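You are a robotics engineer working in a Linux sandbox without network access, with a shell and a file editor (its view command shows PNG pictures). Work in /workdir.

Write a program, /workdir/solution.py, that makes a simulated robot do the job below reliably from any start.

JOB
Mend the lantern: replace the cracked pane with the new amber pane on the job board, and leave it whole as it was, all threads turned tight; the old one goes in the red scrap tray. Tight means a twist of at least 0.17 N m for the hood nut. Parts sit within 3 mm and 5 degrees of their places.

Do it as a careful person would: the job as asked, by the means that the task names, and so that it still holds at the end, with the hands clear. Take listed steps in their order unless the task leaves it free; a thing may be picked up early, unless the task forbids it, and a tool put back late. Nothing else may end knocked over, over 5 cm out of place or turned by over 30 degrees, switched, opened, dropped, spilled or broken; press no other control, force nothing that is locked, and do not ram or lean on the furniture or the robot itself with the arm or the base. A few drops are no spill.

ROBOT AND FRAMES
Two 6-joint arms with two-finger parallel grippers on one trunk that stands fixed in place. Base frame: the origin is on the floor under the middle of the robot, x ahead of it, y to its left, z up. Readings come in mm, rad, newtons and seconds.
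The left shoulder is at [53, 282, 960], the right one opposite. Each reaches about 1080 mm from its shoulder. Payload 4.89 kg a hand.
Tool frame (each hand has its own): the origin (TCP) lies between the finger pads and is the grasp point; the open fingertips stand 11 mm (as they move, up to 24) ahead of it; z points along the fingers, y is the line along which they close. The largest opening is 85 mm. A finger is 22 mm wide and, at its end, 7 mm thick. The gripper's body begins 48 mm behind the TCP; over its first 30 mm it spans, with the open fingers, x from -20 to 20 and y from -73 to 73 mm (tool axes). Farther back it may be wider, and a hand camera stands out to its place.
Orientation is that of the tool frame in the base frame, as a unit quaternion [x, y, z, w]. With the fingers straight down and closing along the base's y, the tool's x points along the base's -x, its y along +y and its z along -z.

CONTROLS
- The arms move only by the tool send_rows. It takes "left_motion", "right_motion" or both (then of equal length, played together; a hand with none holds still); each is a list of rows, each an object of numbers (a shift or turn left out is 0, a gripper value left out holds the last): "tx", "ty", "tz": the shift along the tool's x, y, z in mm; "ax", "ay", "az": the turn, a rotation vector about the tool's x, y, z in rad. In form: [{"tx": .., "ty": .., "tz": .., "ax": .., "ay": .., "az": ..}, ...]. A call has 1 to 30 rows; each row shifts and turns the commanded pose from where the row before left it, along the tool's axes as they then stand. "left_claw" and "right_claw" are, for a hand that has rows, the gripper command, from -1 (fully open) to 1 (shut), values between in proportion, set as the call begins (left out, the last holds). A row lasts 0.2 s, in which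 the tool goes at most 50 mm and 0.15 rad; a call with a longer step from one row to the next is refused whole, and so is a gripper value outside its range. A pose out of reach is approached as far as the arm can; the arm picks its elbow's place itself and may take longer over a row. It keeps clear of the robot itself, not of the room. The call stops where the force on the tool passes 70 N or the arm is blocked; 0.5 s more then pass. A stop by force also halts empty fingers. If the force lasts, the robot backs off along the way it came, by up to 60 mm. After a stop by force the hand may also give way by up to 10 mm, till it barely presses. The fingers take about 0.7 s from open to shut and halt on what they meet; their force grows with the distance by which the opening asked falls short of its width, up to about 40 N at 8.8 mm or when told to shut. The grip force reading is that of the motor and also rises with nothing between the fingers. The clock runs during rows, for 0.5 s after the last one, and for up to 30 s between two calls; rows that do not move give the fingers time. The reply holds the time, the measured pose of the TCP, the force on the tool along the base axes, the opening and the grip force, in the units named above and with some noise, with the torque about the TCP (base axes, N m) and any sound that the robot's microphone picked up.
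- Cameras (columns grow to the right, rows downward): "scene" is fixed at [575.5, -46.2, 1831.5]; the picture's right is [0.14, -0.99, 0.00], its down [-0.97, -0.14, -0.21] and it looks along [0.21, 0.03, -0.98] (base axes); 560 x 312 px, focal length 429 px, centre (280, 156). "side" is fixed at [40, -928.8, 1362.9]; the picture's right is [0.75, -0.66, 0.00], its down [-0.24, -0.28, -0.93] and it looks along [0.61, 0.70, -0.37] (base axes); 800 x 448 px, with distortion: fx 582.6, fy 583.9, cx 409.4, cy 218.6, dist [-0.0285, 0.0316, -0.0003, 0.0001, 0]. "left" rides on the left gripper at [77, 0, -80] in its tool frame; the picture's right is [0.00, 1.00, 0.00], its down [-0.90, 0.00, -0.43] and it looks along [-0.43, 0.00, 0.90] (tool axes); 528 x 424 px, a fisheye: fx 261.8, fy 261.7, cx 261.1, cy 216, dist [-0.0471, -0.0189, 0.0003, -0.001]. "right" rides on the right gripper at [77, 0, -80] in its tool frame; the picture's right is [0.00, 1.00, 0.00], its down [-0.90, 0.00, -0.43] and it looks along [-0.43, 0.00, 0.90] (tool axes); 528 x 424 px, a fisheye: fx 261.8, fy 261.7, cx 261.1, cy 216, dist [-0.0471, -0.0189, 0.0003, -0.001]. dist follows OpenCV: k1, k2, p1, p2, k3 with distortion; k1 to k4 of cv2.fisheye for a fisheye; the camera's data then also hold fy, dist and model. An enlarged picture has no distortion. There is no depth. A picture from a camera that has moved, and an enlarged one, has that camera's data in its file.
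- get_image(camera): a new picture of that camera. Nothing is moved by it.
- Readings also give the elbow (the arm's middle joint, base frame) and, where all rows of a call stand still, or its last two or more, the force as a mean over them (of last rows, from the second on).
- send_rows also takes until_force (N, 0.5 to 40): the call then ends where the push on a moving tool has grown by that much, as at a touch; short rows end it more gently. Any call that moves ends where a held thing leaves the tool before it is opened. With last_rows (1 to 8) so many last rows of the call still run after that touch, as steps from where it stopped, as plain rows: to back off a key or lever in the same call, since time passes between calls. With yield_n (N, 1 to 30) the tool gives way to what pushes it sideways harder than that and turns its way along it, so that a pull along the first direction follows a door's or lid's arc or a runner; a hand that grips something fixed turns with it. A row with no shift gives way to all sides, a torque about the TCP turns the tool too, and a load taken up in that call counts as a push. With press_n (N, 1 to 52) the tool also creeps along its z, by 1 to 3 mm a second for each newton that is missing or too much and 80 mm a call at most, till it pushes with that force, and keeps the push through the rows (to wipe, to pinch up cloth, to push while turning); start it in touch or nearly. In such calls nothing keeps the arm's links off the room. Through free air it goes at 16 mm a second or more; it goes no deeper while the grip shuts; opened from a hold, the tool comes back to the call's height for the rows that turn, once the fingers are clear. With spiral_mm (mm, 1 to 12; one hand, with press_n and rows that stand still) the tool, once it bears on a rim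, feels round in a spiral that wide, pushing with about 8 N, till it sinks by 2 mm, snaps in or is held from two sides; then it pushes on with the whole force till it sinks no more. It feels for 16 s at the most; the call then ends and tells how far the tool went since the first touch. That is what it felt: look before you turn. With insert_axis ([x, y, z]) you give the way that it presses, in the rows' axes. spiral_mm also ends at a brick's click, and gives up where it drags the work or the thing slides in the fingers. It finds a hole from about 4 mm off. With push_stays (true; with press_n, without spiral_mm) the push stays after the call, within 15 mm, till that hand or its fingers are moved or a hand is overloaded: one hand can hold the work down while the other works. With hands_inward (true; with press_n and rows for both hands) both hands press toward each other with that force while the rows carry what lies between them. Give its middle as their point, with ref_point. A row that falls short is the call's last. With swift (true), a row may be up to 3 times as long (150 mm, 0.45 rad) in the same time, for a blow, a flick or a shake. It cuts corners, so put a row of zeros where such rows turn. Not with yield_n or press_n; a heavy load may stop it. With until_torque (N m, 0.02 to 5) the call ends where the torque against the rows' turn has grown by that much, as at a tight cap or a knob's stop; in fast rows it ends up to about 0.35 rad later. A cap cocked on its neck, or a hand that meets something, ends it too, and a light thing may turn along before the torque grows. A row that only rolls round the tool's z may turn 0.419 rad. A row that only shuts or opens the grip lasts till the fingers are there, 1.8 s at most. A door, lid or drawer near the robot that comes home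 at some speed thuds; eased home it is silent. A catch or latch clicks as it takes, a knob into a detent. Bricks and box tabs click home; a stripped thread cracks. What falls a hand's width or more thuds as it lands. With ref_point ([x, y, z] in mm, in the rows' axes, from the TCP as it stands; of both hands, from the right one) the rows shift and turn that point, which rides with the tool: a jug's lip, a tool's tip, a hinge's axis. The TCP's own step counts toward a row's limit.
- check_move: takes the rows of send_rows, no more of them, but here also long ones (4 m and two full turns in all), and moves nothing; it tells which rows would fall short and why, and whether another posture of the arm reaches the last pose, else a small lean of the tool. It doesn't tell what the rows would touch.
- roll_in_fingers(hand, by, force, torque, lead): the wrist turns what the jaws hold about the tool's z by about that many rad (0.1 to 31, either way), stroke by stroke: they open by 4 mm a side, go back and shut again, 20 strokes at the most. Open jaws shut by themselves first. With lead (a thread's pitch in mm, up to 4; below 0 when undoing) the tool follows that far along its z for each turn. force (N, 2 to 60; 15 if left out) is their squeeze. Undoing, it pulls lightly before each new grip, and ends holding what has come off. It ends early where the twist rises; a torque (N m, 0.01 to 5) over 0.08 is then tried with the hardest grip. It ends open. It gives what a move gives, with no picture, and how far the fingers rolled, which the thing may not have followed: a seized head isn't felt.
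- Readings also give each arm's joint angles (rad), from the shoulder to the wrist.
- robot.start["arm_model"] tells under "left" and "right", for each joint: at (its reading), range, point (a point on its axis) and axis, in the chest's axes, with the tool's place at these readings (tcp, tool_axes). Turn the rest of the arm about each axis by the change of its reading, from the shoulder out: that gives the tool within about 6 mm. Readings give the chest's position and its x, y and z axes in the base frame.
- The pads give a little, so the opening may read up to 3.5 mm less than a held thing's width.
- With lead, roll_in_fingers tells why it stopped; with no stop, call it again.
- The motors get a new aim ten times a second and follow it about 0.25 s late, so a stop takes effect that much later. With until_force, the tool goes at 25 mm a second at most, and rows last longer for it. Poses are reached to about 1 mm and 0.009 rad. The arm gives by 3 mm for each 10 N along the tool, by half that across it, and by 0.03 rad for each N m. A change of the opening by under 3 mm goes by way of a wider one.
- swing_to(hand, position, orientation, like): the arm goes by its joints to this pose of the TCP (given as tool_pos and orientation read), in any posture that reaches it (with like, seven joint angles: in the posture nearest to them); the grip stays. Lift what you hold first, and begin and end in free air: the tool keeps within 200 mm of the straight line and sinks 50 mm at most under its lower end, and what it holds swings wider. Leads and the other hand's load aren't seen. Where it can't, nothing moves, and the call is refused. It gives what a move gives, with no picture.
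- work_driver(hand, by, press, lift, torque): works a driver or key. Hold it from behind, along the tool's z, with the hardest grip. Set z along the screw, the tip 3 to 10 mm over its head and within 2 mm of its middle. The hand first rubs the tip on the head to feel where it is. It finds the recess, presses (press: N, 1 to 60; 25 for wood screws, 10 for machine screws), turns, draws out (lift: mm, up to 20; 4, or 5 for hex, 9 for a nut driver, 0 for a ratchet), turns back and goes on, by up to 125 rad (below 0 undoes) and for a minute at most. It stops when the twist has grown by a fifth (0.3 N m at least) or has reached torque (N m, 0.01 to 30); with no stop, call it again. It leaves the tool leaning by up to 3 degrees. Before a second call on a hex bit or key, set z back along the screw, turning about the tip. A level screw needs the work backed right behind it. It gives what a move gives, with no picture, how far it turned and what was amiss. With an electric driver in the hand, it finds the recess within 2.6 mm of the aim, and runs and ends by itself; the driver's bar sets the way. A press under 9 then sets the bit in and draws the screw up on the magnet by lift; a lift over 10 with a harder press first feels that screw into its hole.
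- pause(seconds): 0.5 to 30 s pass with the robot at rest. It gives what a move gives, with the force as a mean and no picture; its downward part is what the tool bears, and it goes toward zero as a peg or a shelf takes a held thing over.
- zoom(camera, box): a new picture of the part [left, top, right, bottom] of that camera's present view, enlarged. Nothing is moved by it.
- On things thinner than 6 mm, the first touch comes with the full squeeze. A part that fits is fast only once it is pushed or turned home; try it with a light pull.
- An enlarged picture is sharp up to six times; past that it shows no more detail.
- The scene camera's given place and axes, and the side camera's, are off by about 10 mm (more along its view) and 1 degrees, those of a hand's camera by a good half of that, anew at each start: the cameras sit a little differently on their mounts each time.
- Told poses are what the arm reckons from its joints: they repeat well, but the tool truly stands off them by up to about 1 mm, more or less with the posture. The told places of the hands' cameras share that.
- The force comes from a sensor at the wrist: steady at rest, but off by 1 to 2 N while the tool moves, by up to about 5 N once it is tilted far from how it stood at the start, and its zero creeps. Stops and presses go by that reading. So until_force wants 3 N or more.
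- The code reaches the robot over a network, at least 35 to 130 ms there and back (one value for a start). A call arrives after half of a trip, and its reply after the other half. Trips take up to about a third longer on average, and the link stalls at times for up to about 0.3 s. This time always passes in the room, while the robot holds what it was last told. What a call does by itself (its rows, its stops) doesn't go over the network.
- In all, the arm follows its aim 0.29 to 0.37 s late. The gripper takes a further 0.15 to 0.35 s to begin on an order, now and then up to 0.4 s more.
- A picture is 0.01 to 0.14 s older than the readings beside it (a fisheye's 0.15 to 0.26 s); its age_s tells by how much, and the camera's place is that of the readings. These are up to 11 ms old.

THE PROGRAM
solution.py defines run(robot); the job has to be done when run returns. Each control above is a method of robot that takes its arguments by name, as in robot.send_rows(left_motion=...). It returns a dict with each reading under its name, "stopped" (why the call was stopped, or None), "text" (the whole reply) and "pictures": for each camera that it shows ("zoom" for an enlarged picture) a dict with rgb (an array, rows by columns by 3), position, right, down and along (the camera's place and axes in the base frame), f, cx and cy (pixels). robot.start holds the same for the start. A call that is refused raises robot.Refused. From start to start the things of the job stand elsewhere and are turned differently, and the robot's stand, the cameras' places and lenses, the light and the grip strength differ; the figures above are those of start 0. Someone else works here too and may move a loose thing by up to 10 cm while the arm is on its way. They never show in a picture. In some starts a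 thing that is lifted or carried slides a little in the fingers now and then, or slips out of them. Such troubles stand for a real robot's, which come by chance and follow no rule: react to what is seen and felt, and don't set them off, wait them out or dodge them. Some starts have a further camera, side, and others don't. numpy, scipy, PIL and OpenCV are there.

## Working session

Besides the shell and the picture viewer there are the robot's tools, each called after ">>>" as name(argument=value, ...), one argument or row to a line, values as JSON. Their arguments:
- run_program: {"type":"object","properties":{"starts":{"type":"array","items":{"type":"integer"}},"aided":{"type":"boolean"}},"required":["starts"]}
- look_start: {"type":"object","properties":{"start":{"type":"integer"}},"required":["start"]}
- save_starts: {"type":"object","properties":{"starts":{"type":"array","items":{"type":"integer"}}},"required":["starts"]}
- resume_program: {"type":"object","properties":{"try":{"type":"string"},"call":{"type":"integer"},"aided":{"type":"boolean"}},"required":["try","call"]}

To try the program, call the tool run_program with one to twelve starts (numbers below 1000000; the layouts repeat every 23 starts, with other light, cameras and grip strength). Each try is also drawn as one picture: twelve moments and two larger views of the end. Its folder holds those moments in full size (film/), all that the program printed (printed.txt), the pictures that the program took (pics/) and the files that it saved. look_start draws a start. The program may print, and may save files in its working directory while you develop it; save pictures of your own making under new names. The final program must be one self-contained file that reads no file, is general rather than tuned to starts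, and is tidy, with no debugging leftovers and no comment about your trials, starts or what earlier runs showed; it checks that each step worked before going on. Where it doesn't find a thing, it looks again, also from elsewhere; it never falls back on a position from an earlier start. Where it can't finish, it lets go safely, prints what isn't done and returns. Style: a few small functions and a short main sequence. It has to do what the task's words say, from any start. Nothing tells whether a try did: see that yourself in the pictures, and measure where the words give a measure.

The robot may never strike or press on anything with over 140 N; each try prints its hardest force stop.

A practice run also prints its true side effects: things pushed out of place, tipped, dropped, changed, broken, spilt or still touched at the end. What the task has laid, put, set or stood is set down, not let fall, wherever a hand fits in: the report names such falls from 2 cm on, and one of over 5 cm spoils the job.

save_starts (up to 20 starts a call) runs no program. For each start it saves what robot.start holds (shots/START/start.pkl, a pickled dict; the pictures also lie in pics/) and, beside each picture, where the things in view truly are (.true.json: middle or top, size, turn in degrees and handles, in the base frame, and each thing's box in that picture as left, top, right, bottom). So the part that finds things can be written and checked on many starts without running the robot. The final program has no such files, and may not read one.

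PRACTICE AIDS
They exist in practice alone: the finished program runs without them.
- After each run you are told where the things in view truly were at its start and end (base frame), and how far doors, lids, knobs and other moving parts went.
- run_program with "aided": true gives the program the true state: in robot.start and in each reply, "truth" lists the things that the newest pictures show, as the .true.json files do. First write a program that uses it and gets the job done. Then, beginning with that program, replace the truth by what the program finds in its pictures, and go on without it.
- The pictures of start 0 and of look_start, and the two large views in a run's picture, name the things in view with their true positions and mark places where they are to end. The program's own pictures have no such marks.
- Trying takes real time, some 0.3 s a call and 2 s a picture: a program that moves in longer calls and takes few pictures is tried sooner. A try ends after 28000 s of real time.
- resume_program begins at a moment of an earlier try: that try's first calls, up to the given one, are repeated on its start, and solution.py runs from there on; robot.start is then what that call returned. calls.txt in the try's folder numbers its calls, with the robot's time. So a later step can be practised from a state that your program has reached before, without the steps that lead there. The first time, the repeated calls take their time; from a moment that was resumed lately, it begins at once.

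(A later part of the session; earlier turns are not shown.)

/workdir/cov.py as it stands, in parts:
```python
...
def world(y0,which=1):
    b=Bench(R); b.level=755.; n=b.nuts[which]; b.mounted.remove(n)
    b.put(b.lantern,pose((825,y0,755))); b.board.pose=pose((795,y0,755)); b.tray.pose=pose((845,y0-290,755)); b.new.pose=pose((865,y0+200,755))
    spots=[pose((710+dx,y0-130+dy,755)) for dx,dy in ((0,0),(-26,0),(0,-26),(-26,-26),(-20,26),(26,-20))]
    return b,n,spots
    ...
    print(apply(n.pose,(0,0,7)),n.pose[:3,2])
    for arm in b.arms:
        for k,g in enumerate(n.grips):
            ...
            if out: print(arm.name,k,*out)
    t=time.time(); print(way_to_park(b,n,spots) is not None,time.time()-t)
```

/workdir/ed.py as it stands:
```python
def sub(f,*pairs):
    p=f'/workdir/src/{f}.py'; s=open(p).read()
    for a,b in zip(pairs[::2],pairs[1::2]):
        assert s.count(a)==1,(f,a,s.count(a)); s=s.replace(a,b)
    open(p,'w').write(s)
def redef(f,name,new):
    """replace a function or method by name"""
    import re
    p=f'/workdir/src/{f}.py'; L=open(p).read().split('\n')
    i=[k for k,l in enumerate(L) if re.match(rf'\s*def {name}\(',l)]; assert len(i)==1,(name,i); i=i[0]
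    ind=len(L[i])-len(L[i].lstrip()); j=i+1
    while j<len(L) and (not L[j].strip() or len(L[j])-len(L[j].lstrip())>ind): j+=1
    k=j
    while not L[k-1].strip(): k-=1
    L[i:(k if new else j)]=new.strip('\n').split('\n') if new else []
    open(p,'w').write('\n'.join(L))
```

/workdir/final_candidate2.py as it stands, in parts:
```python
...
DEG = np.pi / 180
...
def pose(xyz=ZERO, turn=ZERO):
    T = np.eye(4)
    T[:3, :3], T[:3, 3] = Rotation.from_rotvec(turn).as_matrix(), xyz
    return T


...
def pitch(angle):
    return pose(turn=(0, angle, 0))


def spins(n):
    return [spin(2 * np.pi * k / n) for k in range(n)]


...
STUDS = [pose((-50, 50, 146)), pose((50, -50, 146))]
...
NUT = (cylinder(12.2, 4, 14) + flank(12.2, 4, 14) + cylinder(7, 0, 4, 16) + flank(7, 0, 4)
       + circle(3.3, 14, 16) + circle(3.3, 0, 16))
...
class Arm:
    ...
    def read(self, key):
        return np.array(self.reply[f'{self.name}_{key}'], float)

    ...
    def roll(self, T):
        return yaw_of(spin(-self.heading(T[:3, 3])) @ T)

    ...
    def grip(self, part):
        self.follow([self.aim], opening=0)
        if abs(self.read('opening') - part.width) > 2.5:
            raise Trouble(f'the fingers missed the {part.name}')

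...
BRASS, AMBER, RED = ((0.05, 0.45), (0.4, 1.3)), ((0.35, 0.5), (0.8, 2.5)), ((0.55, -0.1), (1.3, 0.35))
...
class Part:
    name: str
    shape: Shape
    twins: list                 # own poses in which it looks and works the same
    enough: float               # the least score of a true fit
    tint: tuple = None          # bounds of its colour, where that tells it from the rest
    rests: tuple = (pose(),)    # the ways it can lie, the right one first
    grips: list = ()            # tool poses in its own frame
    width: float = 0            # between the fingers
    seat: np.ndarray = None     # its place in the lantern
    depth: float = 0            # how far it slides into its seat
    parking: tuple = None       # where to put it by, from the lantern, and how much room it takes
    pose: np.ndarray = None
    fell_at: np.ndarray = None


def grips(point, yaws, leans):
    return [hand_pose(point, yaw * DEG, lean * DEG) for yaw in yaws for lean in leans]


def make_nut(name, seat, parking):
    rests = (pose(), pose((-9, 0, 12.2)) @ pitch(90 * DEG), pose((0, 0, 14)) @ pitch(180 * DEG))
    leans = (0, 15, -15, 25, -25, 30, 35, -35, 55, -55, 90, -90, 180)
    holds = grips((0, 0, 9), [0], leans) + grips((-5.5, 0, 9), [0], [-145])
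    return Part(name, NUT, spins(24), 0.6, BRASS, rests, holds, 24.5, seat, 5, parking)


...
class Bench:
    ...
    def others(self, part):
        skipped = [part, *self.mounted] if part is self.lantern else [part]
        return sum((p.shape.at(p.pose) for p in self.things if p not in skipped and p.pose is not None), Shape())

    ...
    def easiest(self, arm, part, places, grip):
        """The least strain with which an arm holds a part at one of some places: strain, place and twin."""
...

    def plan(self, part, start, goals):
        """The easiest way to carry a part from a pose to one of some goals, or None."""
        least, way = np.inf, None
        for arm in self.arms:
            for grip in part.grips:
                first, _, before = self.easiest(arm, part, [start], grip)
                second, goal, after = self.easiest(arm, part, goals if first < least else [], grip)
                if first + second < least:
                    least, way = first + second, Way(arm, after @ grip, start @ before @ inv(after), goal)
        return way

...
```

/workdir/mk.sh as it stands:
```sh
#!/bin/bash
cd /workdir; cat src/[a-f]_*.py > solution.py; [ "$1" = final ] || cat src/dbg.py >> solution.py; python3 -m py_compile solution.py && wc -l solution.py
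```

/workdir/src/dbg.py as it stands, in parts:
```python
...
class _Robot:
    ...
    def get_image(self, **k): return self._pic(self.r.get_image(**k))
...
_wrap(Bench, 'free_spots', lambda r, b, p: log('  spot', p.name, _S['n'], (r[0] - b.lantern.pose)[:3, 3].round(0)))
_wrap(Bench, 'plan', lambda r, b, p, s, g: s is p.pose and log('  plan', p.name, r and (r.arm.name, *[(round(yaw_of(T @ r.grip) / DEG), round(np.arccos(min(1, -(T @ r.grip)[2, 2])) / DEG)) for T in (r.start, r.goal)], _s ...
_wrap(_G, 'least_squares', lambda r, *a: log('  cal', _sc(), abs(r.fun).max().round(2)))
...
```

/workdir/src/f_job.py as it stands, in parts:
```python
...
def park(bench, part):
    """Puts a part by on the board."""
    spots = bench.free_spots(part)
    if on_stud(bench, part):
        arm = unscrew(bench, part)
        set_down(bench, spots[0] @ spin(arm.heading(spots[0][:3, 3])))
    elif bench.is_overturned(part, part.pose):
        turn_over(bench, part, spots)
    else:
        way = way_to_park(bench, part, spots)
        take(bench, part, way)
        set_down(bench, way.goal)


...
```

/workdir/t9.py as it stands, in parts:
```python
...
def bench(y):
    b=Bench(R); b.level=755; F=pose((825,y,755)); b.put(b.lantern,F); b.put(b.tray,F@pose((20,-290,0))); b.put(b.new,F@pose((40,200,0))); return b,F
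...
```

```bash
cd /workdir && cat > cov2.py <<'E'
import sys
from cov import *
import cov
def samples(kind,N):
    r=np.random.default_rng(1); out=[]
    while len(out)<N:
        y0=r.choice([-50,0,0,0,50,100]); which=r.integers(2); rest=r.integers(3)
        if kind=='hood':
            p=STUDS[which][:2,3]+r.normal(0,22,2); z=901
            if abs(p).max()>60 or np.linalg.norm(p)<44 or min(np.linalg.norm(p-s[:2,3]) for s in STUDS)<13: continue
        else:
            p=(np.array([(-90,45),(0,-95)][which])+r.normal(0,50,2)); z=755
            if abs(p).max()<78 or p[0]<-180 or p[0]>120 or p[1]<-190 or p[1]>150: continue
        out.append((y0,which,rest,p,z,r.uniform(0,2*np.pi)))
    return out
def G(leans,shifts=(0,),rolls=(0,)): return [g@pose((0,0,18),(a*DEG,0,0))@pose((s,0,-18)) for a in rolls for s in shifts for g in grips((0,0,9),[0],leans)]
base=make_nut('n',None,None).grips
more=(75,-75,105,-105,165,-165)
allv=(0,15,-15,30,-30,55,-55,75,-75,90,-90,105,-105,165,-165,180,150,-150)
SETS=[('base',base),('leans',G(more)),('150',G((150,-150,125,-125))),('shift',G(allv,(7,-7))),('roll',G((0,15,-15,165,-165,180),(0,),(12,-12))),('faces',[pose((0,0,9))@pitch(90*DEG)@g for g in grips((0,0,3),(90,-90),(0,15,-15))])]
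def feasible(b,n,gs):
    things=b.others(n); near=things.points[np.linalg.norm(things.points[:,:2]-n.pose[:2,3],axis=1)<250]
    b.others=lambda part,t=things: t
    return any(b.easiest(arm,n,[n.pose],g)[0]<np.inf for g in gs for arm in b.arms)
if __name__=='__main__':
    from collections import Counter
    C=Counter()
    for y0,which,rest,p,z,a in samples(sys.argv[1],int(sys.argv[2])):
        b,n,spots=world(y0,which)
        n.pose=pose((825+p[0],y0+p[1],z),(0,0,a))@n.rests[rest]
        r=next((name for name,gs in SETS if feasible(b,n,gs)),None)
        C[r]+=1
        if r!='base': print(y0,which,rest,p,round(a/DEG),r,flush=True)
    print(C)
E
export OMP_NUM_THREADS=1 OPENBLAS_NUM_THREADS=1; (timeout 560 python3 cov2.py hood 80 > /tmp/c1.txt 2>&1 &); timeout 560 python3 cov2.py board 80 > /tmp/c2.txt 2>&1; sleep 5; cat /tmp/c1.txt; echo; cat /tmp/c2.txt
```

```text
0 1 1 [ 13.7 -46.3] 231 shift
0 1 1 [ 18.6 -42.7] 155 faces
-50 0 1 [-45.5  14.7] 267 faces
0 0 1 [-44.2  32.8] 201 shift
0 1 1 [ 43.6 -18.3] 90 faces
50 1 1 [ 52.6 -16.6] 90 faces
0 1 1 [58.8 -8.6] 312 leans
0 1 1 [ 24.6 -44.3] 270 shift
100 1 1 [ 41.7 -27.6] 104 shift
100 1 1 [ 41.2 -37.5] 214 faces
100 1 1 [ 31.7 -41. ] 115 leans
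0 1 1 [ 46.9 -20.6] 236 faces
0 1 1 [ 32.4 -37.5] 109 leans
0 1 1 [ 35.8 -48.4] 298 leans
0 1 1 [ 37.9 -41.6] 239 shift
Counter({'base': 65, 'faces': 6, 'shift': 5, 'leans': 4})

100 0 2 [-45.8  79. ] 59 150
0 1 2 [ 42.6 -93.3] 135 150
-50 1 2 [ 21.3 -80.9] 347 150
0 1 1 [   8.7 -178.5] 350 faces
-50 1 1 [   4.8 -103.9] 104 150
-50 0 1 [-86.1  67.3] 8 150
-50 1 1 [  1.4 -97.7] 122 None
0 1 1 [-31.3 -78.3] 224 None
50 1 1 [  43.  -119.1] 20 None
0 0 1 [-121.6    4.6] 76 shift
50 1 1 [ 31.9 -96.5] 71 None
0 1 2 [-24.8 -84.9] 329 None
-50 1 1 [  45.6 -109. ] 1 faces
0 1 1 [-20.9 -81.7] 226 None
0 1 2 [ 29.4 -82. ] 264 150
Counter({'base': 65, '150': 6, None: 6, 'faces': 2, 'shift': 1})
```

```bash
cd /workdir && cat > e30.py <<'E'
from ed import *
sub('e_bench', '''    pose: np.ndarray = None
''', '''    odd_grips: list = ()        # for tight corners
    pose: np.ndarray = None
''', '''    return Part(name, NUT, spins(24), 0.6, BRASS, rests, holds, 24.5, seat, 5, parking)
''', '''    nudges = [pose((x, 0, 0), (0, 0, twist * DEG)) for x in (0, 7, -7) for twist in (0, 20, -20)]
    odd = grips((0, 0, 9), [0], (150, -150, 165, -165))
    odd += [grip @ nudge for grip in grips((0, 0, 9), [0], (55, -55, 75, -75, 90, -90, 105, -105, 125, -125)) for nudge in nudges]
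    return Part(name, NUT, spins(24), 0.6, BRASS, rests, holds, 24.5, seat, 5, parking, odd)
''', "def plan(self, part, start, goals):", "def plan(self, part, start, goals, holds=None):",
"for grip in part.grips:", "for grip in part.grips if holds is None else holds:")
redef('f_job','way_to_park','''
def way_to_park(bench, part, spots, holds):
    """The plan to set a part down right way up, or else in a way from which it can be righted."""
    goals = None
    for rest in part.rests:
        places = [spot @ T @ rest for spot in spots for T in spins(4)]
        goals = places if goals is None else [T for T in places if bench.plan(part, T, goals)]
        if way := bench.plan(part, part.pose, goals[:4], holds) or bench.plan(part, part.pose, goals[4:], holds):
            return way
''')
sub('f_job', "way = way_to_park(bench, part, spots)", "way = way_to_park(bench, part, spots, part.grips) or way_to_park(bench, part, spots, part.odd_grips)")
E
python3 e30.py; python3 - <<'E'
s=open('/workdir/cov2.py').read()
s=s.replace("def feasible","SETS=[('base',base),('odd',make_nut('n',None,None).odd_grips)]\ndef feasible")
open('/workdir/cov2.py','w').write(s)
s=open('/workdir/cov.py').read()
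s=s[:s.index("    for arm in b.arms:")]+'''    t=time.time(); w=way_to_park(b,n,spots,n.odd_grips); print(time.time()-t)
    if w:
        for T in (w.start,w.goal): print((T@w.grip)[:3,3],(T@w.grip)[:3,2].round(2)*100,w.arm.name,w.arm.roll(T@w.grip)/DEG,T[:3,2]*100)
'''
open('/workdir/cov.py','w').write(s)
E
export OMP_NUM_THREADS=1 OPENBLAS_NUM_THREADS=1; (timeout 500 python3 cov2.py hood 80 > /tmp/c1.txt 2>&1 &); timeout 200 python3 cov.py; timeout 330 python3 cov2.py board 80 > /tmp/c2.txt 2>&1; cat /tmp/c1.txt; echo; cat /tmp/c2.txt
```

```text
[861.  -42.9 913.2] [-1.  -0.1  0. ]
33.513036251068115
[854.3 -43.2 930.6] [ 26.   1. -97.] left 5.502845421750086 [-99.9  -5.2   0. ]
[ 679.3 -130.   784.6] [ 26.   0. -97.] left 12.930014028459913 [-100.    0.    0.]
0 1 1 [ 13.7 -46.3] 231 odd
0 1 1 [ 18.6 -42.7] 155 odd
-50 0 1 [-45.5  14.7] 267 None
0 0 1 [-44.2  32.8] 201 odd
0 1 1 [ 43.6 -18.3] 90 None
50 1 1 [ 52.6 -16.6] 90 None
0 1 1 [58.8 -8.6] 312 odd
0 1 1 [ 24.6 -44.3] 270 odd
100 1 1 [ 41.7 -27.6] 104 odd
100 1 1 [ 41.2 -37.5] 214 None
100 1 1 [ 31.7 -41. ] 115 odd
0 1 1 [ 46.9 -20.6] 236 None
0 1 1 [ 32.4 -37.5] 109 odd
0 1 1 [ 35.8 -48.4] 298 odd
0 1 1 [ 37.9 -41.6] 239 odd
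Counter({'base': 65, 'odd': 10, None: 5})

100 0 2 [-45.8  79. ] 59 odd
0 1 2 [ 42.6 -93.3] 135 odd
-50 1 2 [ 21.3 -80.9] 347 odd
0 1 1 [   8.7 -178.5] 350 None
-50 1 1 [   4.8 -103.9] 104 odd
-50 0 1 [-86.1  67.3] 8 odd
-50 1 1 [  1.4 -97.7] 122 odd
0 1 1 [-31.3 -78.3] 224 None
50 1 1 [  43.  -119.1] 20 odd
0 0 1 [-121.6    4.6] 76 odd
50 1 1 [ 31.9 -96.5] 71 odd
0 1 2 [-24.8 -84.9] 329 None
-50 1 1 [  45.6 -109. ] 1 None
0 1 1 [-20.9 -81.7] 226 None
0 1 2 [ 29.4 -82. ] 264 odd
Counter({'base': 65, 'odd': 10, None: 5})
```

```bash
cd /workdir && cat > hany.py <<'E'

_run0 = _run
def _run(robot):
    robot.start = dict(robot.start, pictures={n: robot.r.get_image(camera=n)['pictures'][n] for n in ('left', 'right')})
    _run0(robot)
E
./mk.sh; cat hany.py >> solution.py; sed -n 98,106p runs/040_start150/calls.txt
```

```text
1259 solution.py
98 212.8 s send_rows
99 214.3 s send_rows
100 215.2 s send_rows
101 218.7 s send_rows
102 218.7 s zoom
103 223.7 s send_rows
104 223.8 s get_image
105 248.1 s send_rows
106 249.0 s send_rows
```

>>> resume_program(
  try="040_start150",
  call=102,
)

```text
start 150: the program crashed; ended at 333 s after 49 calls; force stops 0; side effects: none; picture: runs/041_start150/film.png
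truly, at the start (base frame, mm): amber pane middle [865.0, 200.0, 812.0], turned -90.0 degrees; amber pane middle [825.0, -50.0, 828.0], turned 0.0 degrees; amber pane middle [825.0, 50.0, 828.0], turned 0.0 degrees; brass keeper middle [825.0, 0.0, 892.0], turned -90.0 degrees; lantern hood middle [825.0, 0.0, 923.0], turned -90.0 degrees; hood nut middle [775.0, 50.0, 908.0], turned -90.0 degrees; hood nut middle [875.0, -50.0, 908.0], turned -90.0 degrees; cracked pane middle [775.0, 0.0, 828.0], turned -90.0 degrees; red scrap tray top [845.0, -290.0, 759.0], turned -90.0 degrees
truly, at the end (base frame, mm): amber pane middle [865.0, 200.0, 812.0], turned -90.0 degrees; amber pane middle [825.0, -51.0, 828.0], turned 0.0 degrees; amber pane middle [825.0, 49.0, 828.0], turned 0.0 degrees; brass keeper middle [825.0, -1.0, 892.0], turned -90.0 degrees; lantern hood middle [825.0, -1.0, 923.0], turned -90.0 degrees; hood nut middle [775.0, 49.0, 908.0], turned -90.0 degrees; hood nut middle [857.0, -43.0, 914.0], turned 93.0 degrees; cracked pane middle [775.0, -1.0, 828.0], turned -90.0 degrees; red scrap tray top [845.0, -290.0, 759.0], turned -90.0 degrees; lantern frame middle [825.0, -1.0, 830.0], turned -90.0 degrees; job board middle [795.0, 0.0, 755.0], turned -90.0 degrees; scrap tray middle [845.0, -290.0, 770.0], turned -90.0 degrees; lantern leaflet middle [1127.0, -280.0, 873.0], turned -80.0 degrees
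t 332.5 pics 21 cpu 38
Traceback (most recent call last):
  File "solution.py", line 1257, in run
    try: _run(_Robot(robot))
         ~~~~^^^^^^^^^^^^^^^
  File "solution.py", line 1264, in _run
    _run0(robot)
    ~~~~~^^^^^^^
  File "solution.py", line 1183, in run
    persist(bench, work_on, *steps[0])
    ~~~~~~~^^^^^^^^^^^^^^^^^^^^^^^^^^^
  File "solution.py", line 1209, in g
    r = f(*a, **k)
  File "solution.py", line 1166, in persist
    if step(bench, *details):
       ~~~~^^^^^^^^^^^^^^^^^
  File "solution.py", line 1159, in work_on
    work(bench, part)
    ~~~~^^^^^^^^^^^^^
  File "solution.py", line 979, in park
    way = way_to_park(bench, part, spots, part.grips) or way_to_park(bench, part, spots, part.odd_grips)
          ~~~~~~~~~~~^^^^^^^^^^^^^^^^^^^^^^^^^^^^^^^^
  File "solution.py", line 949, in way_to_park
    if way := bench.plan(part, part.pose, goals[:4], holds) or bench.plan(part, part.pose, goals[4:], holds):
              ~~~~~~~~~~^^^^^^^^^^^^^^^^^^^^^^^^^^^^^^^^^^^
  File "solution.py", line 1210, in g
    if after: after(r, *a, **k)
              ~~~~~^^^^^^^^^^^^
TypeError: <lambda>() takes 5 positional arguments but 6 were given
```

```bash
cd /workdir && r=$(ls -d runs/*_start150 | tail -1); echo $r; grep -c leant $r/log.txt; awk '/== park far nut/{f=1} /== park near nut/{f=0} f' $r/log.txt | grep -v '(hunt' | cut -c1-170 | head -70
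```

```text
runs/041_start150
0
== park far nut
    l t=322.4 n=7 [796.4, -1.5, 1004.1] F [0.1, -0.5, -0.5] Tz 0.04 op 85.3 {'t_claw': -1.0} 
  identify lantern True #18 0.67 0.67 0.67 0.67 [825.9  -2.2 755.9  -0.1  -0.   -0.7] -> [826.2  -0.7 756.   -0.1  -0.3   0.4] 
  sight far nut False #19 0.18 [875.9 -50.2 902.3  -0.1  -0.3   0.4] 
    l t=326.7 n=6 [840.6, -50.1, 1003.2] F [0.2, -0.1, 0.0] Tz 0.01 op 85.3 {'t_claw': -1.0} 
  (tint 0.89
  identify far nut True #20 0.83 0.66 0.62 0.60 [875.9 -50.2 902.3  -0.1  -0.3   0.4] -> [ 865.6  -41.6  911.8  119.8    9.3 -125.6] 
    l t=332.5 n=7 [739.8, -130.9, 1003.2] F [0.3, -0.2, 0.2] Tz 0.03 op 85.3 {'t_claw': -1.0} 
  spot far nut 21 [-115. -130.    0.]
Traceback (most recent call last):
  File "solution.py", line 1257, in run
    try: _run(_Robot(robot))
         ~~~~^^^^^^^^^^^^^^^
  File "solution.py", line 1264, in _run
    _run0(robot)
    ~~~~~^^^^^^^
  File "solution.py", line 1183, in run
    persist(bench, work_on, *steps[0])
    ~~~~~~~^^^^^^^^^^^^^^^^^^^^^^^^^^^
  File "solution.py", line 1209, in g
    r = f(*a, **k)
  File "solution.py", line 1166, in persist
    if step(bench, *details):
       ~~~~^^^^^^^^^^^^^^^^^
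  File "solution.py", line 1159, in work_on
    work(bench, part)
    ~~~~^^^^^^^^^^^^^
  File "solution.py", line 979, in park
    way = way_to_park(bench, part, spots, part.grips) or way_to_park(bench, part, spots, part.odd_grips)
          ~~~~~~~~~~~^^^^^^^^^^^^^^^^^^^^^^^^^^^^^^^^
  File "solution.py", line 949, in way_to_park
    if way := bench.plan(part, part.pose, goals[:4], holds) or bench.plan(part, part.pose, goals[4:], holds):
              ~~~~~~~~~~^^^^^^^^^^^^^^^^^^^^^^^^^^^^^^^^^^^
  File "solution.py", line 1210, in g
    if after: after(r, *a, **k)
              ~~~~~^^^^^^^^^^^^
TypeError: <lambda>() takes 5 positional arguments but 6 were given
```

```bash
cd /workdir && sed -i "s/lambda r, b, p, s, g: s is p.pose/lambda r, b, p, s, g, *a: s is p.pose/" src/dbg.py; ./mk.sh; cat hany.py >> solution.py
```

```text
1259 solution.py
```

>>> resume_program(
  try="040_start150",
  call=102,
)

```text
start 150: the program ran to its end; ended at 1101 s after 385 calls; force stops 0; side effects: none; picture: runs/042_start150/film.png
truly, at the start (base frame, mm): amber pane middle [865.0, 200.0, 812.0], turned -90.0 degrees; amber pane middle [825.0, -50.0, 828.0], turned 0.0 degrees; amber pane middle [825.0, 50.0, 828.0], turned 0.0 degrees; brass keeper middle [825.0, 0.0, 892.0], turned -90.0 degrees; lantern hood middle [825.0, 0.0, 923.0], turned -90.0 degrees; hood nut middle [775.0, 50.0, 908.0], turned -90.0 degrees; hood nut middle [875.0, -50.0, 908.0], turned -90.0 degrees; cracked pane middle [775.0, 0.0, 828.0], turned -90.0 degrees; red scrap tray top [845.0, -290.0, 759.0], turned -90.0 degrees
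truly, at the end (base frame, mm): amber pane middle [774.0, -1.0, 828.0], turned -91.0 degrees; amber pane middle [824.0, -52.0, 828.0], turned -1.0 degrees; amber pane middle [825.0, 49.0, 828.0], turned 0.0 degrees; brass keeper middle [824.0, -1.0, 892.0], turned -91.0 degrees; lantern hood middle [825.0, -2.0, 923.0], turned -91.0 degrees; hood nut middle [775.0, 49.0, 908.0], turned -66.0 degrees; hood nut middle [874.0, -52.0, 908.0], turned 147.0 degrees; cracked pane middle [844.0, -314.0, 761.0], turned 179.0 degrees; red scrap tray top [845.0, -290.0, 759.0], turned -90.0 degrees; scrap tray middle [845.0, -290.0, 770.0], turned -90.0 degrees
the fingers missed the hood
twist 0.26
The near nut is tight at 0.26 N m.
twist 0.27
The far nut is tight at 0.27 N m.
The lantern is mended.
t 1100.8 pics 92 cpu 154
```

```bash
cd /workdir && r=$(ls -d runs/*_start150 | tail -1); echo $r; grep -c leant $r/log.txt; awk '/== park far nut/{f=1} /== park near nut/{f=0} f' $r/log.txt | grep -v '(hunt\|None' | cut -c1-170 | head -70
```

```text
runs/042_start150
0
== park far nut
    l t=322.3 n=7 [795.9, -2.0, 1003.5] F [0.1, -0.4, -0.5] Tz 0.02 op 85.3 {'t_claw': -1.0} 
  identify lantern True #18 0.64 0.64 0.64 0.64 [825.8  -2.2 756.   -0.1  -0.   -0.7] -> [826.1  -0.5 756.1  -0.   -0.3  -0.1] 
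  sight far nut False #19 0.18 [875.4 -50.5 902.3  -0.   -0.3  -0.1] 
    l t=326.7 n=6 [840.8, -50.5, 1003.0] F [0.6, 0.2, -0.3] Tz 0.01 op 85.3 {'t_claw': -1.0} 
  (tint 0.91
  identify far nut True #20 0.88 0.85 0.83 0.83 [875.4 -50.5 902.3  -0.   -0.3  -0.1] -> [ 865.7  -42.6  912.6  126.2    2.3 -126.2] 
    l t=332.4 n=7 [739.9, -130.7, 1003.7] F [0.3, 0.0, 0.2] Tz 0.02 op 85.3 {'t_claw': -1.0} 
  spot far nut 21 [-115. -130.    0.]
  plan far nut ('left', (-17, 15), (-19, 15), array([ 720.1, -130.5,  768.3, -127.3,    0. ,  127.3]))
    l t=365.7 n=8 [859.1, -42.5, 991.9] F [0.0, -0.7, 0.3] Tz 0.05 op 40.8 {'t_claw': 0.05} 
  sight far nut True #22 0.82 [ 865.4  -43.   912.6  126.2    2.4 -126.2] 
    l t=368.2 n=3 [858.7, -43.3, 959.8] F [-0.3, -0.5, 0.3] Tz 0.05 op 40.8 {'_force': 8.0} 
    l t=370.1 n=6 [859.0, -43.5, 931.8] F [0.4, 0.1, 1.3] Tz 0.02 op 40.8 {'_force': 4.0} 
    l t=371.6 n=1 [859.0, -43.5, 931.7] F [-0.3, -0.1, 1.3] Tz 0.03 op 26.5 {'t_claw': 1.0} 
    l t=373.5 n=6 [859.1, -43.4, 956.3] F [-0.3, -0.2, -0.4] Tz 0.03 op 26.5 {'_force': 8.0} 
    l t=376.6 n=12 [714.2, -131.2, 995.7] F [0.4, -0.2, -0.2] Tz 0.03 op 26.5  
    l t=385.5 n=19 [714.2, -130.6, 803.0] F [0.0, -0.8, 0.7] Tz 0.06 op 26.5 {'_force': 8.0} 
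    l t=387.9 n=13 [714.7, -130.6, 785.7] F [0.6, -0.6, 1.2] Tz 0.05 op 26.5 {'_force': 3.0} ['stopped in row 9 (left hand): the force on the tool changed by as much as w
    l t=389.4 n=2 [714.7, -130.6, 785.6] F [-0.2, -0.5, 0.5] Tz 0.05 op 40.8 {'t_claw': 0.05} 
    l t=392.5 n=12 [689.0, -129.8, 1003.7] F [0.6, -0.1, 0.1] Tz 0.02 op 85.3 {'t_claw': -1.0} 
  (tint 0.93
  identify far nut True #23 0.83 0.83 0.83 0.83 [ 720.1 -130.5  768.3 -127.3    0.   127.3] -> [ 719.4 -126.8  768.2  126.8    1.2 -126.7] 
```

```bash
cd /workdir && for f in $(grep -l "missed the hood" runs/0[234]*/log.txt); do echo $f; grep -B8 -A14 "missed the hood" $f/../log.txt 2>/dev/null || grep -B8 -A14 "missed the hood" $f | grep -v '(hunt' | cut -c1-170; done | head -70; echo; grep -h "t_claw': 1.0" runs/034_*/log.txt | grep " n=1 " | sed 's/.*op \([0-9.]*\).*/\1/' | sort -n | uniq -c | tr '\n' ';'
```

```text
runs/025_start80/log.txt
  stud #60 0.86 0.86 0.61 [875.58 -51.88 901.64] [-0.7 -0.6 -0. ]
    l t=549.9 n=12 [707.2, 315.3, 947.2] F [0.3, -0.5, -0.1] Tz 0.0 op 39.6 {'t_claw': 0.07} 
    l t=553.9 n=9 [707.1, 315.4, 873.5] F [-0.2, 0.2, 0.1] Tz -0.01 op 39.6 {'_force': 8.0} 
  sight hood True #61 0.85 [707.7 315.2 755.5  -0.   -0.1   0.2] 
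    l t=555.4 n=3 [706.2, 315.6, 841.9] F [0.5, 0.4, -0.6] Tz -0.02 op 39.6  
    l t=556.8 n=3 [704.8, 314.7, 841.2] F [0.1, 0.2, -0.5] Tz -0.01 op 39.6  
    l t=558.7 n=6 [704.9, 315.1, 816.3] F [-0.6, 0.2, -0.4] Tz -0.02 op 39.6 {'_force': 4.0} 
    l t=560.3 n=1 [704.9, 315.2, 816.3] F [-0.2, 0.3, -0.2] Tz -0.03 op 0.0 {'t_claw': 1.0} 
TROUBLE the fingers missed the hood
    l t=561.8 n=2 [704.9, 315.2, 816.3] F [-0.4, 0.4, -0.4] Tz -0.01 op 12.0 {'t_claw': 0.72} 
    l t=567.8 n=11 [704.6, 315.0, 945.7] F [-0.6, 0.3, -0.6] Tz -0.03 op 12.0 {'_force': 15.0} 
    l t=570.7 n=6 [677.2, 314.8, 1003.3] F [-0.7, -0.2, -0.7] Tz -0.02 op 85.2 {'t_claw': -1.0} 
  identify hood False #62 0.32 0.30 0.28 0.28 [707.7 315.2 755.5  -0.   -0.1   0.2] -> [707.7 315.2 755.5  -0.   -0.1   0.2] 
    l t=573.9 n=8 [795.3, 217.6, 1002.7] F [-0.2, -0.3, -1.2] Tz -0.03 op 85.2 {'t_claw': -1.0} 
  identify hood True #64 0.89 0.89 0.88 0.88 [702.7 254.5 755.3   0.    0.    0. ] -> [704.5 257.3 755.5   0.    0.    0.6] 
  hunt hood True #64 0.89 0.89 0.88 0.88
  plan hood ('left', (1, 10), (0, 10), array([825.6,  -1.6, 897.3,   0. ,   0. ,  -0.2]))
    l t=581.7 n=9 [794.8, -2.4, 1002.2] F [-0.9, -0.3, -0.8] Tz -0.01 op 85.2 {'t_claw': -1.0} 
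  identify lantern True #65 0.76 0.76 0.75 0.75 [825.6  -1.6 755.3   0.    0.   -0.2] -> [826.5  -1.4 755.5  -0.1   0.1  -0.2] 
  stud #66 0.82 0.82 0.40 [775.95  48.99 901.49] [-0.9 -0.1  0. ]
runs/042_start150/log.txt
  stud #63 0.89 0.89 0.45 [875.57 -50.98 902.68] [ 0.4 -0.6  0. ]
    l t=720.9 n=12 [705.9, 314.3, 946.4] F [0.0, -0.9, 0.5] Tz 0.05 op 40.1 {'t_claw': 0.07} 
    l t=725.0 n=9 [705.6, 313.7, 873.1] F [0.1, -0.1, 0.6] Tz 0.04 op 40.1 {'_force': 8.0} 
  sight hood True #64 0.84 [708.6 314.1 756.1  -0.   -0.   -0.2] 
    l t=727.4 n=3 [706.0, 313.7, 841.7] F [0.3, 0.0, 1.2] Tz 0.04 op 40.1 {'_force': 8.0} 
    l t=728.7 n=3 [705.2, 314.3, 841.5] F [0.1, 0.0, 1.0] Tz 0.03 op 40.1  
    l t=730.6 n=6 [704.9, 314.0, 816.7] F [-0.3, -0.5, 0.4] Tz 0.06 op 40.1 {'_force': 4.0} 
    l t=732.1 n=1 [704.9, 314.0, 816.7] F [-0.7, -0.7, 0.7] Tz 0.06 op 0.0 {'t_claw': 1.0} 
TROUBLE the fingers missed the hood
    l t=733.6 n=2 [704.9, 314.0, 816.7] F [-0.4, -0.1, 0.3] Tz 0.04 op 11.9 {'t_claw': 0.72} 
    l t=739.5 n=11 [704.9, 313.9, 946.5] F [0.1, -0.5, 0.4] Tz 0.02 op 11.9 {'_force': 15.0} 
    l t=742.2 n=6 [678.4, 313.7, 1003.9] F [0.4, 0.3, 0.1] Tz 0.02 op 85.3 {'t_claw': -1.0} 
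  identify hood False #65 0.27 0.26 0.26 0.26 [708.6 314.1 756.1  -0.   -0.   -0.2] -> [708.6 314.1 756.1  -0.   -0.   -0.2] 
    l t=745.8 n=8 [795.8, 218.5, 1002.8] F [-0.5, -0.2, -0.1] Tz 0.02 op 85.3 {'t_claw': -1.0} 
  identify hood True #67 0.91 0.91 0.91 0.91 [721.1 262.2 756.    0.    0.    0. ] -> [722.4 259.9 756.1   0.    0.    0. ] 
  hunt hood True #67 0.91 0.91 0.91 0.91
  plan hood ('left', (0, 10), (0, 10), array([825.8,  -0.7, 898. ,   0. ,   0. ,  -0.3]))
    l t=754.8 n=9 [796.1, -1.3, 1002.3] F [0.6, 0.1, 0.8] Tz 0.02 op 85.3 {'t_claw': -1.0} 
  identify lantern True #68 0.71 0.71 0.70 0.70 [825.8  -0.7 756.    0.    0.   -0.3] -> [826.1  -1.  756.   -0.2  -0.3  -0.2] 
  stud #69 0.85 0.85 0.25 [775.51  49.28 901.55] [ 0.1 -0.5  0. ]

      4 3.8;      6 3.9;      6 4.0;      8 4.1;      2 19.8;      4 19.9;     10 20.0;      6 20.1;      2 20.2;      2 23.4;      4 23.5;      4 23.6;     14 23.7;      2 23.8;      4 24.0;      4 24.1;      1 24.3;      7 24.4;      5 24.5;     16 24.8;      8 24.9;      2 25.0;      2 25.2;
```

```bash
cd /workdir && python3 - <<'E'
from ed import *
sub('d_arm', "part.width) > 2.5:", "part.width) > 3:")
sub('e_bench', '''    nudges = [pose((x, 0, 0), (0, 0, twist * DEG)) for x in (0, 7, -7) for twist in (0, 20, -20)]
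    odd = grips((0, 0, 9), [0], (150, -150, 165, -165))
    odd += [grip @ nudge for grip in grips((0, 0, 9), [0], (55, -55, 75, -75, 90, -90, 105, -105, 125, -125)) for nudge in nudges]
''', '''    skews = [pose((x, 0, 0), (0, 0, twist * DEG)) for x in (0, 7, -7) for twist in (0, 20, -20)]
    on_rim = grips((0, 0, 9), [0], (55, -55, 75, -75, 90, -90, 105, -105, 125, -125))
    odd = grips((0, 0, 9), [0], (150, -150, 165, -165)) + [grip @ skew for grip in on_rim for skew in skews]
''')
E
./mk.sh final; awk 'length>130' solution.py; diff final_candidate2.py solution.py
```

```text
1189 solution.py
452c452
<         if abs(self.read('opening') - part.width) > 2.5:
---
>         if abs(self.read('opening') - part.width) > 3:
487a488
>     odd_grips: list = ()        # for tight corners
500c501,504
<     return Part(name, NUT, spins(24), 0.6, BRASS, rests, holds, 24.5, seat, 5, parking)
---
>     skews = [pose((x, 0, 0), (0, 0, twist * DEG)) for x in (0, 7, -7) for twist in (0, 20, -20)]
>     on_rim = grips((0, 0, 9), [0], (55, -55, 75, -75, 90, -90, 105, -105, 125, -125))
>     odd = grips((0, 0, 9), [0], (150, -150, 165, -165)) + [grip @ skew for grip in on_rim for skew in skews]
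>     return Part(name, NUT, spins(24), 0.6, BRASS, rests, holds, 24.5, seat, 5, parking, odd)
599c603
<     def plan(self, part, start, goals):
---
>     def plan(self, part, start, goals, holds=None):
603c607
<             for grip in part.grips:
---
>             for grip in part.grips if holds is None else holds:
939c943
< def way_to_park(bench, part, spots):
---
> def way_to_park(bench, part, spots, holds):
945c949
<         if way := bench.plan(part, part.pose, goals[:4]) or bench.plan(part, part.pose, goals[4:]):
---
>         if way := bench.plan(part, part.pose, goals[:4], holds) or bench.plan(part, part.pose, goals[4:], holds):
975c979
<         way = way_to_park(bench, part, spots)
---
>         way = way_to_park(bench, part, spots, part.grips) or way_to_park(bench, part, spots, part.odd_grips)
```

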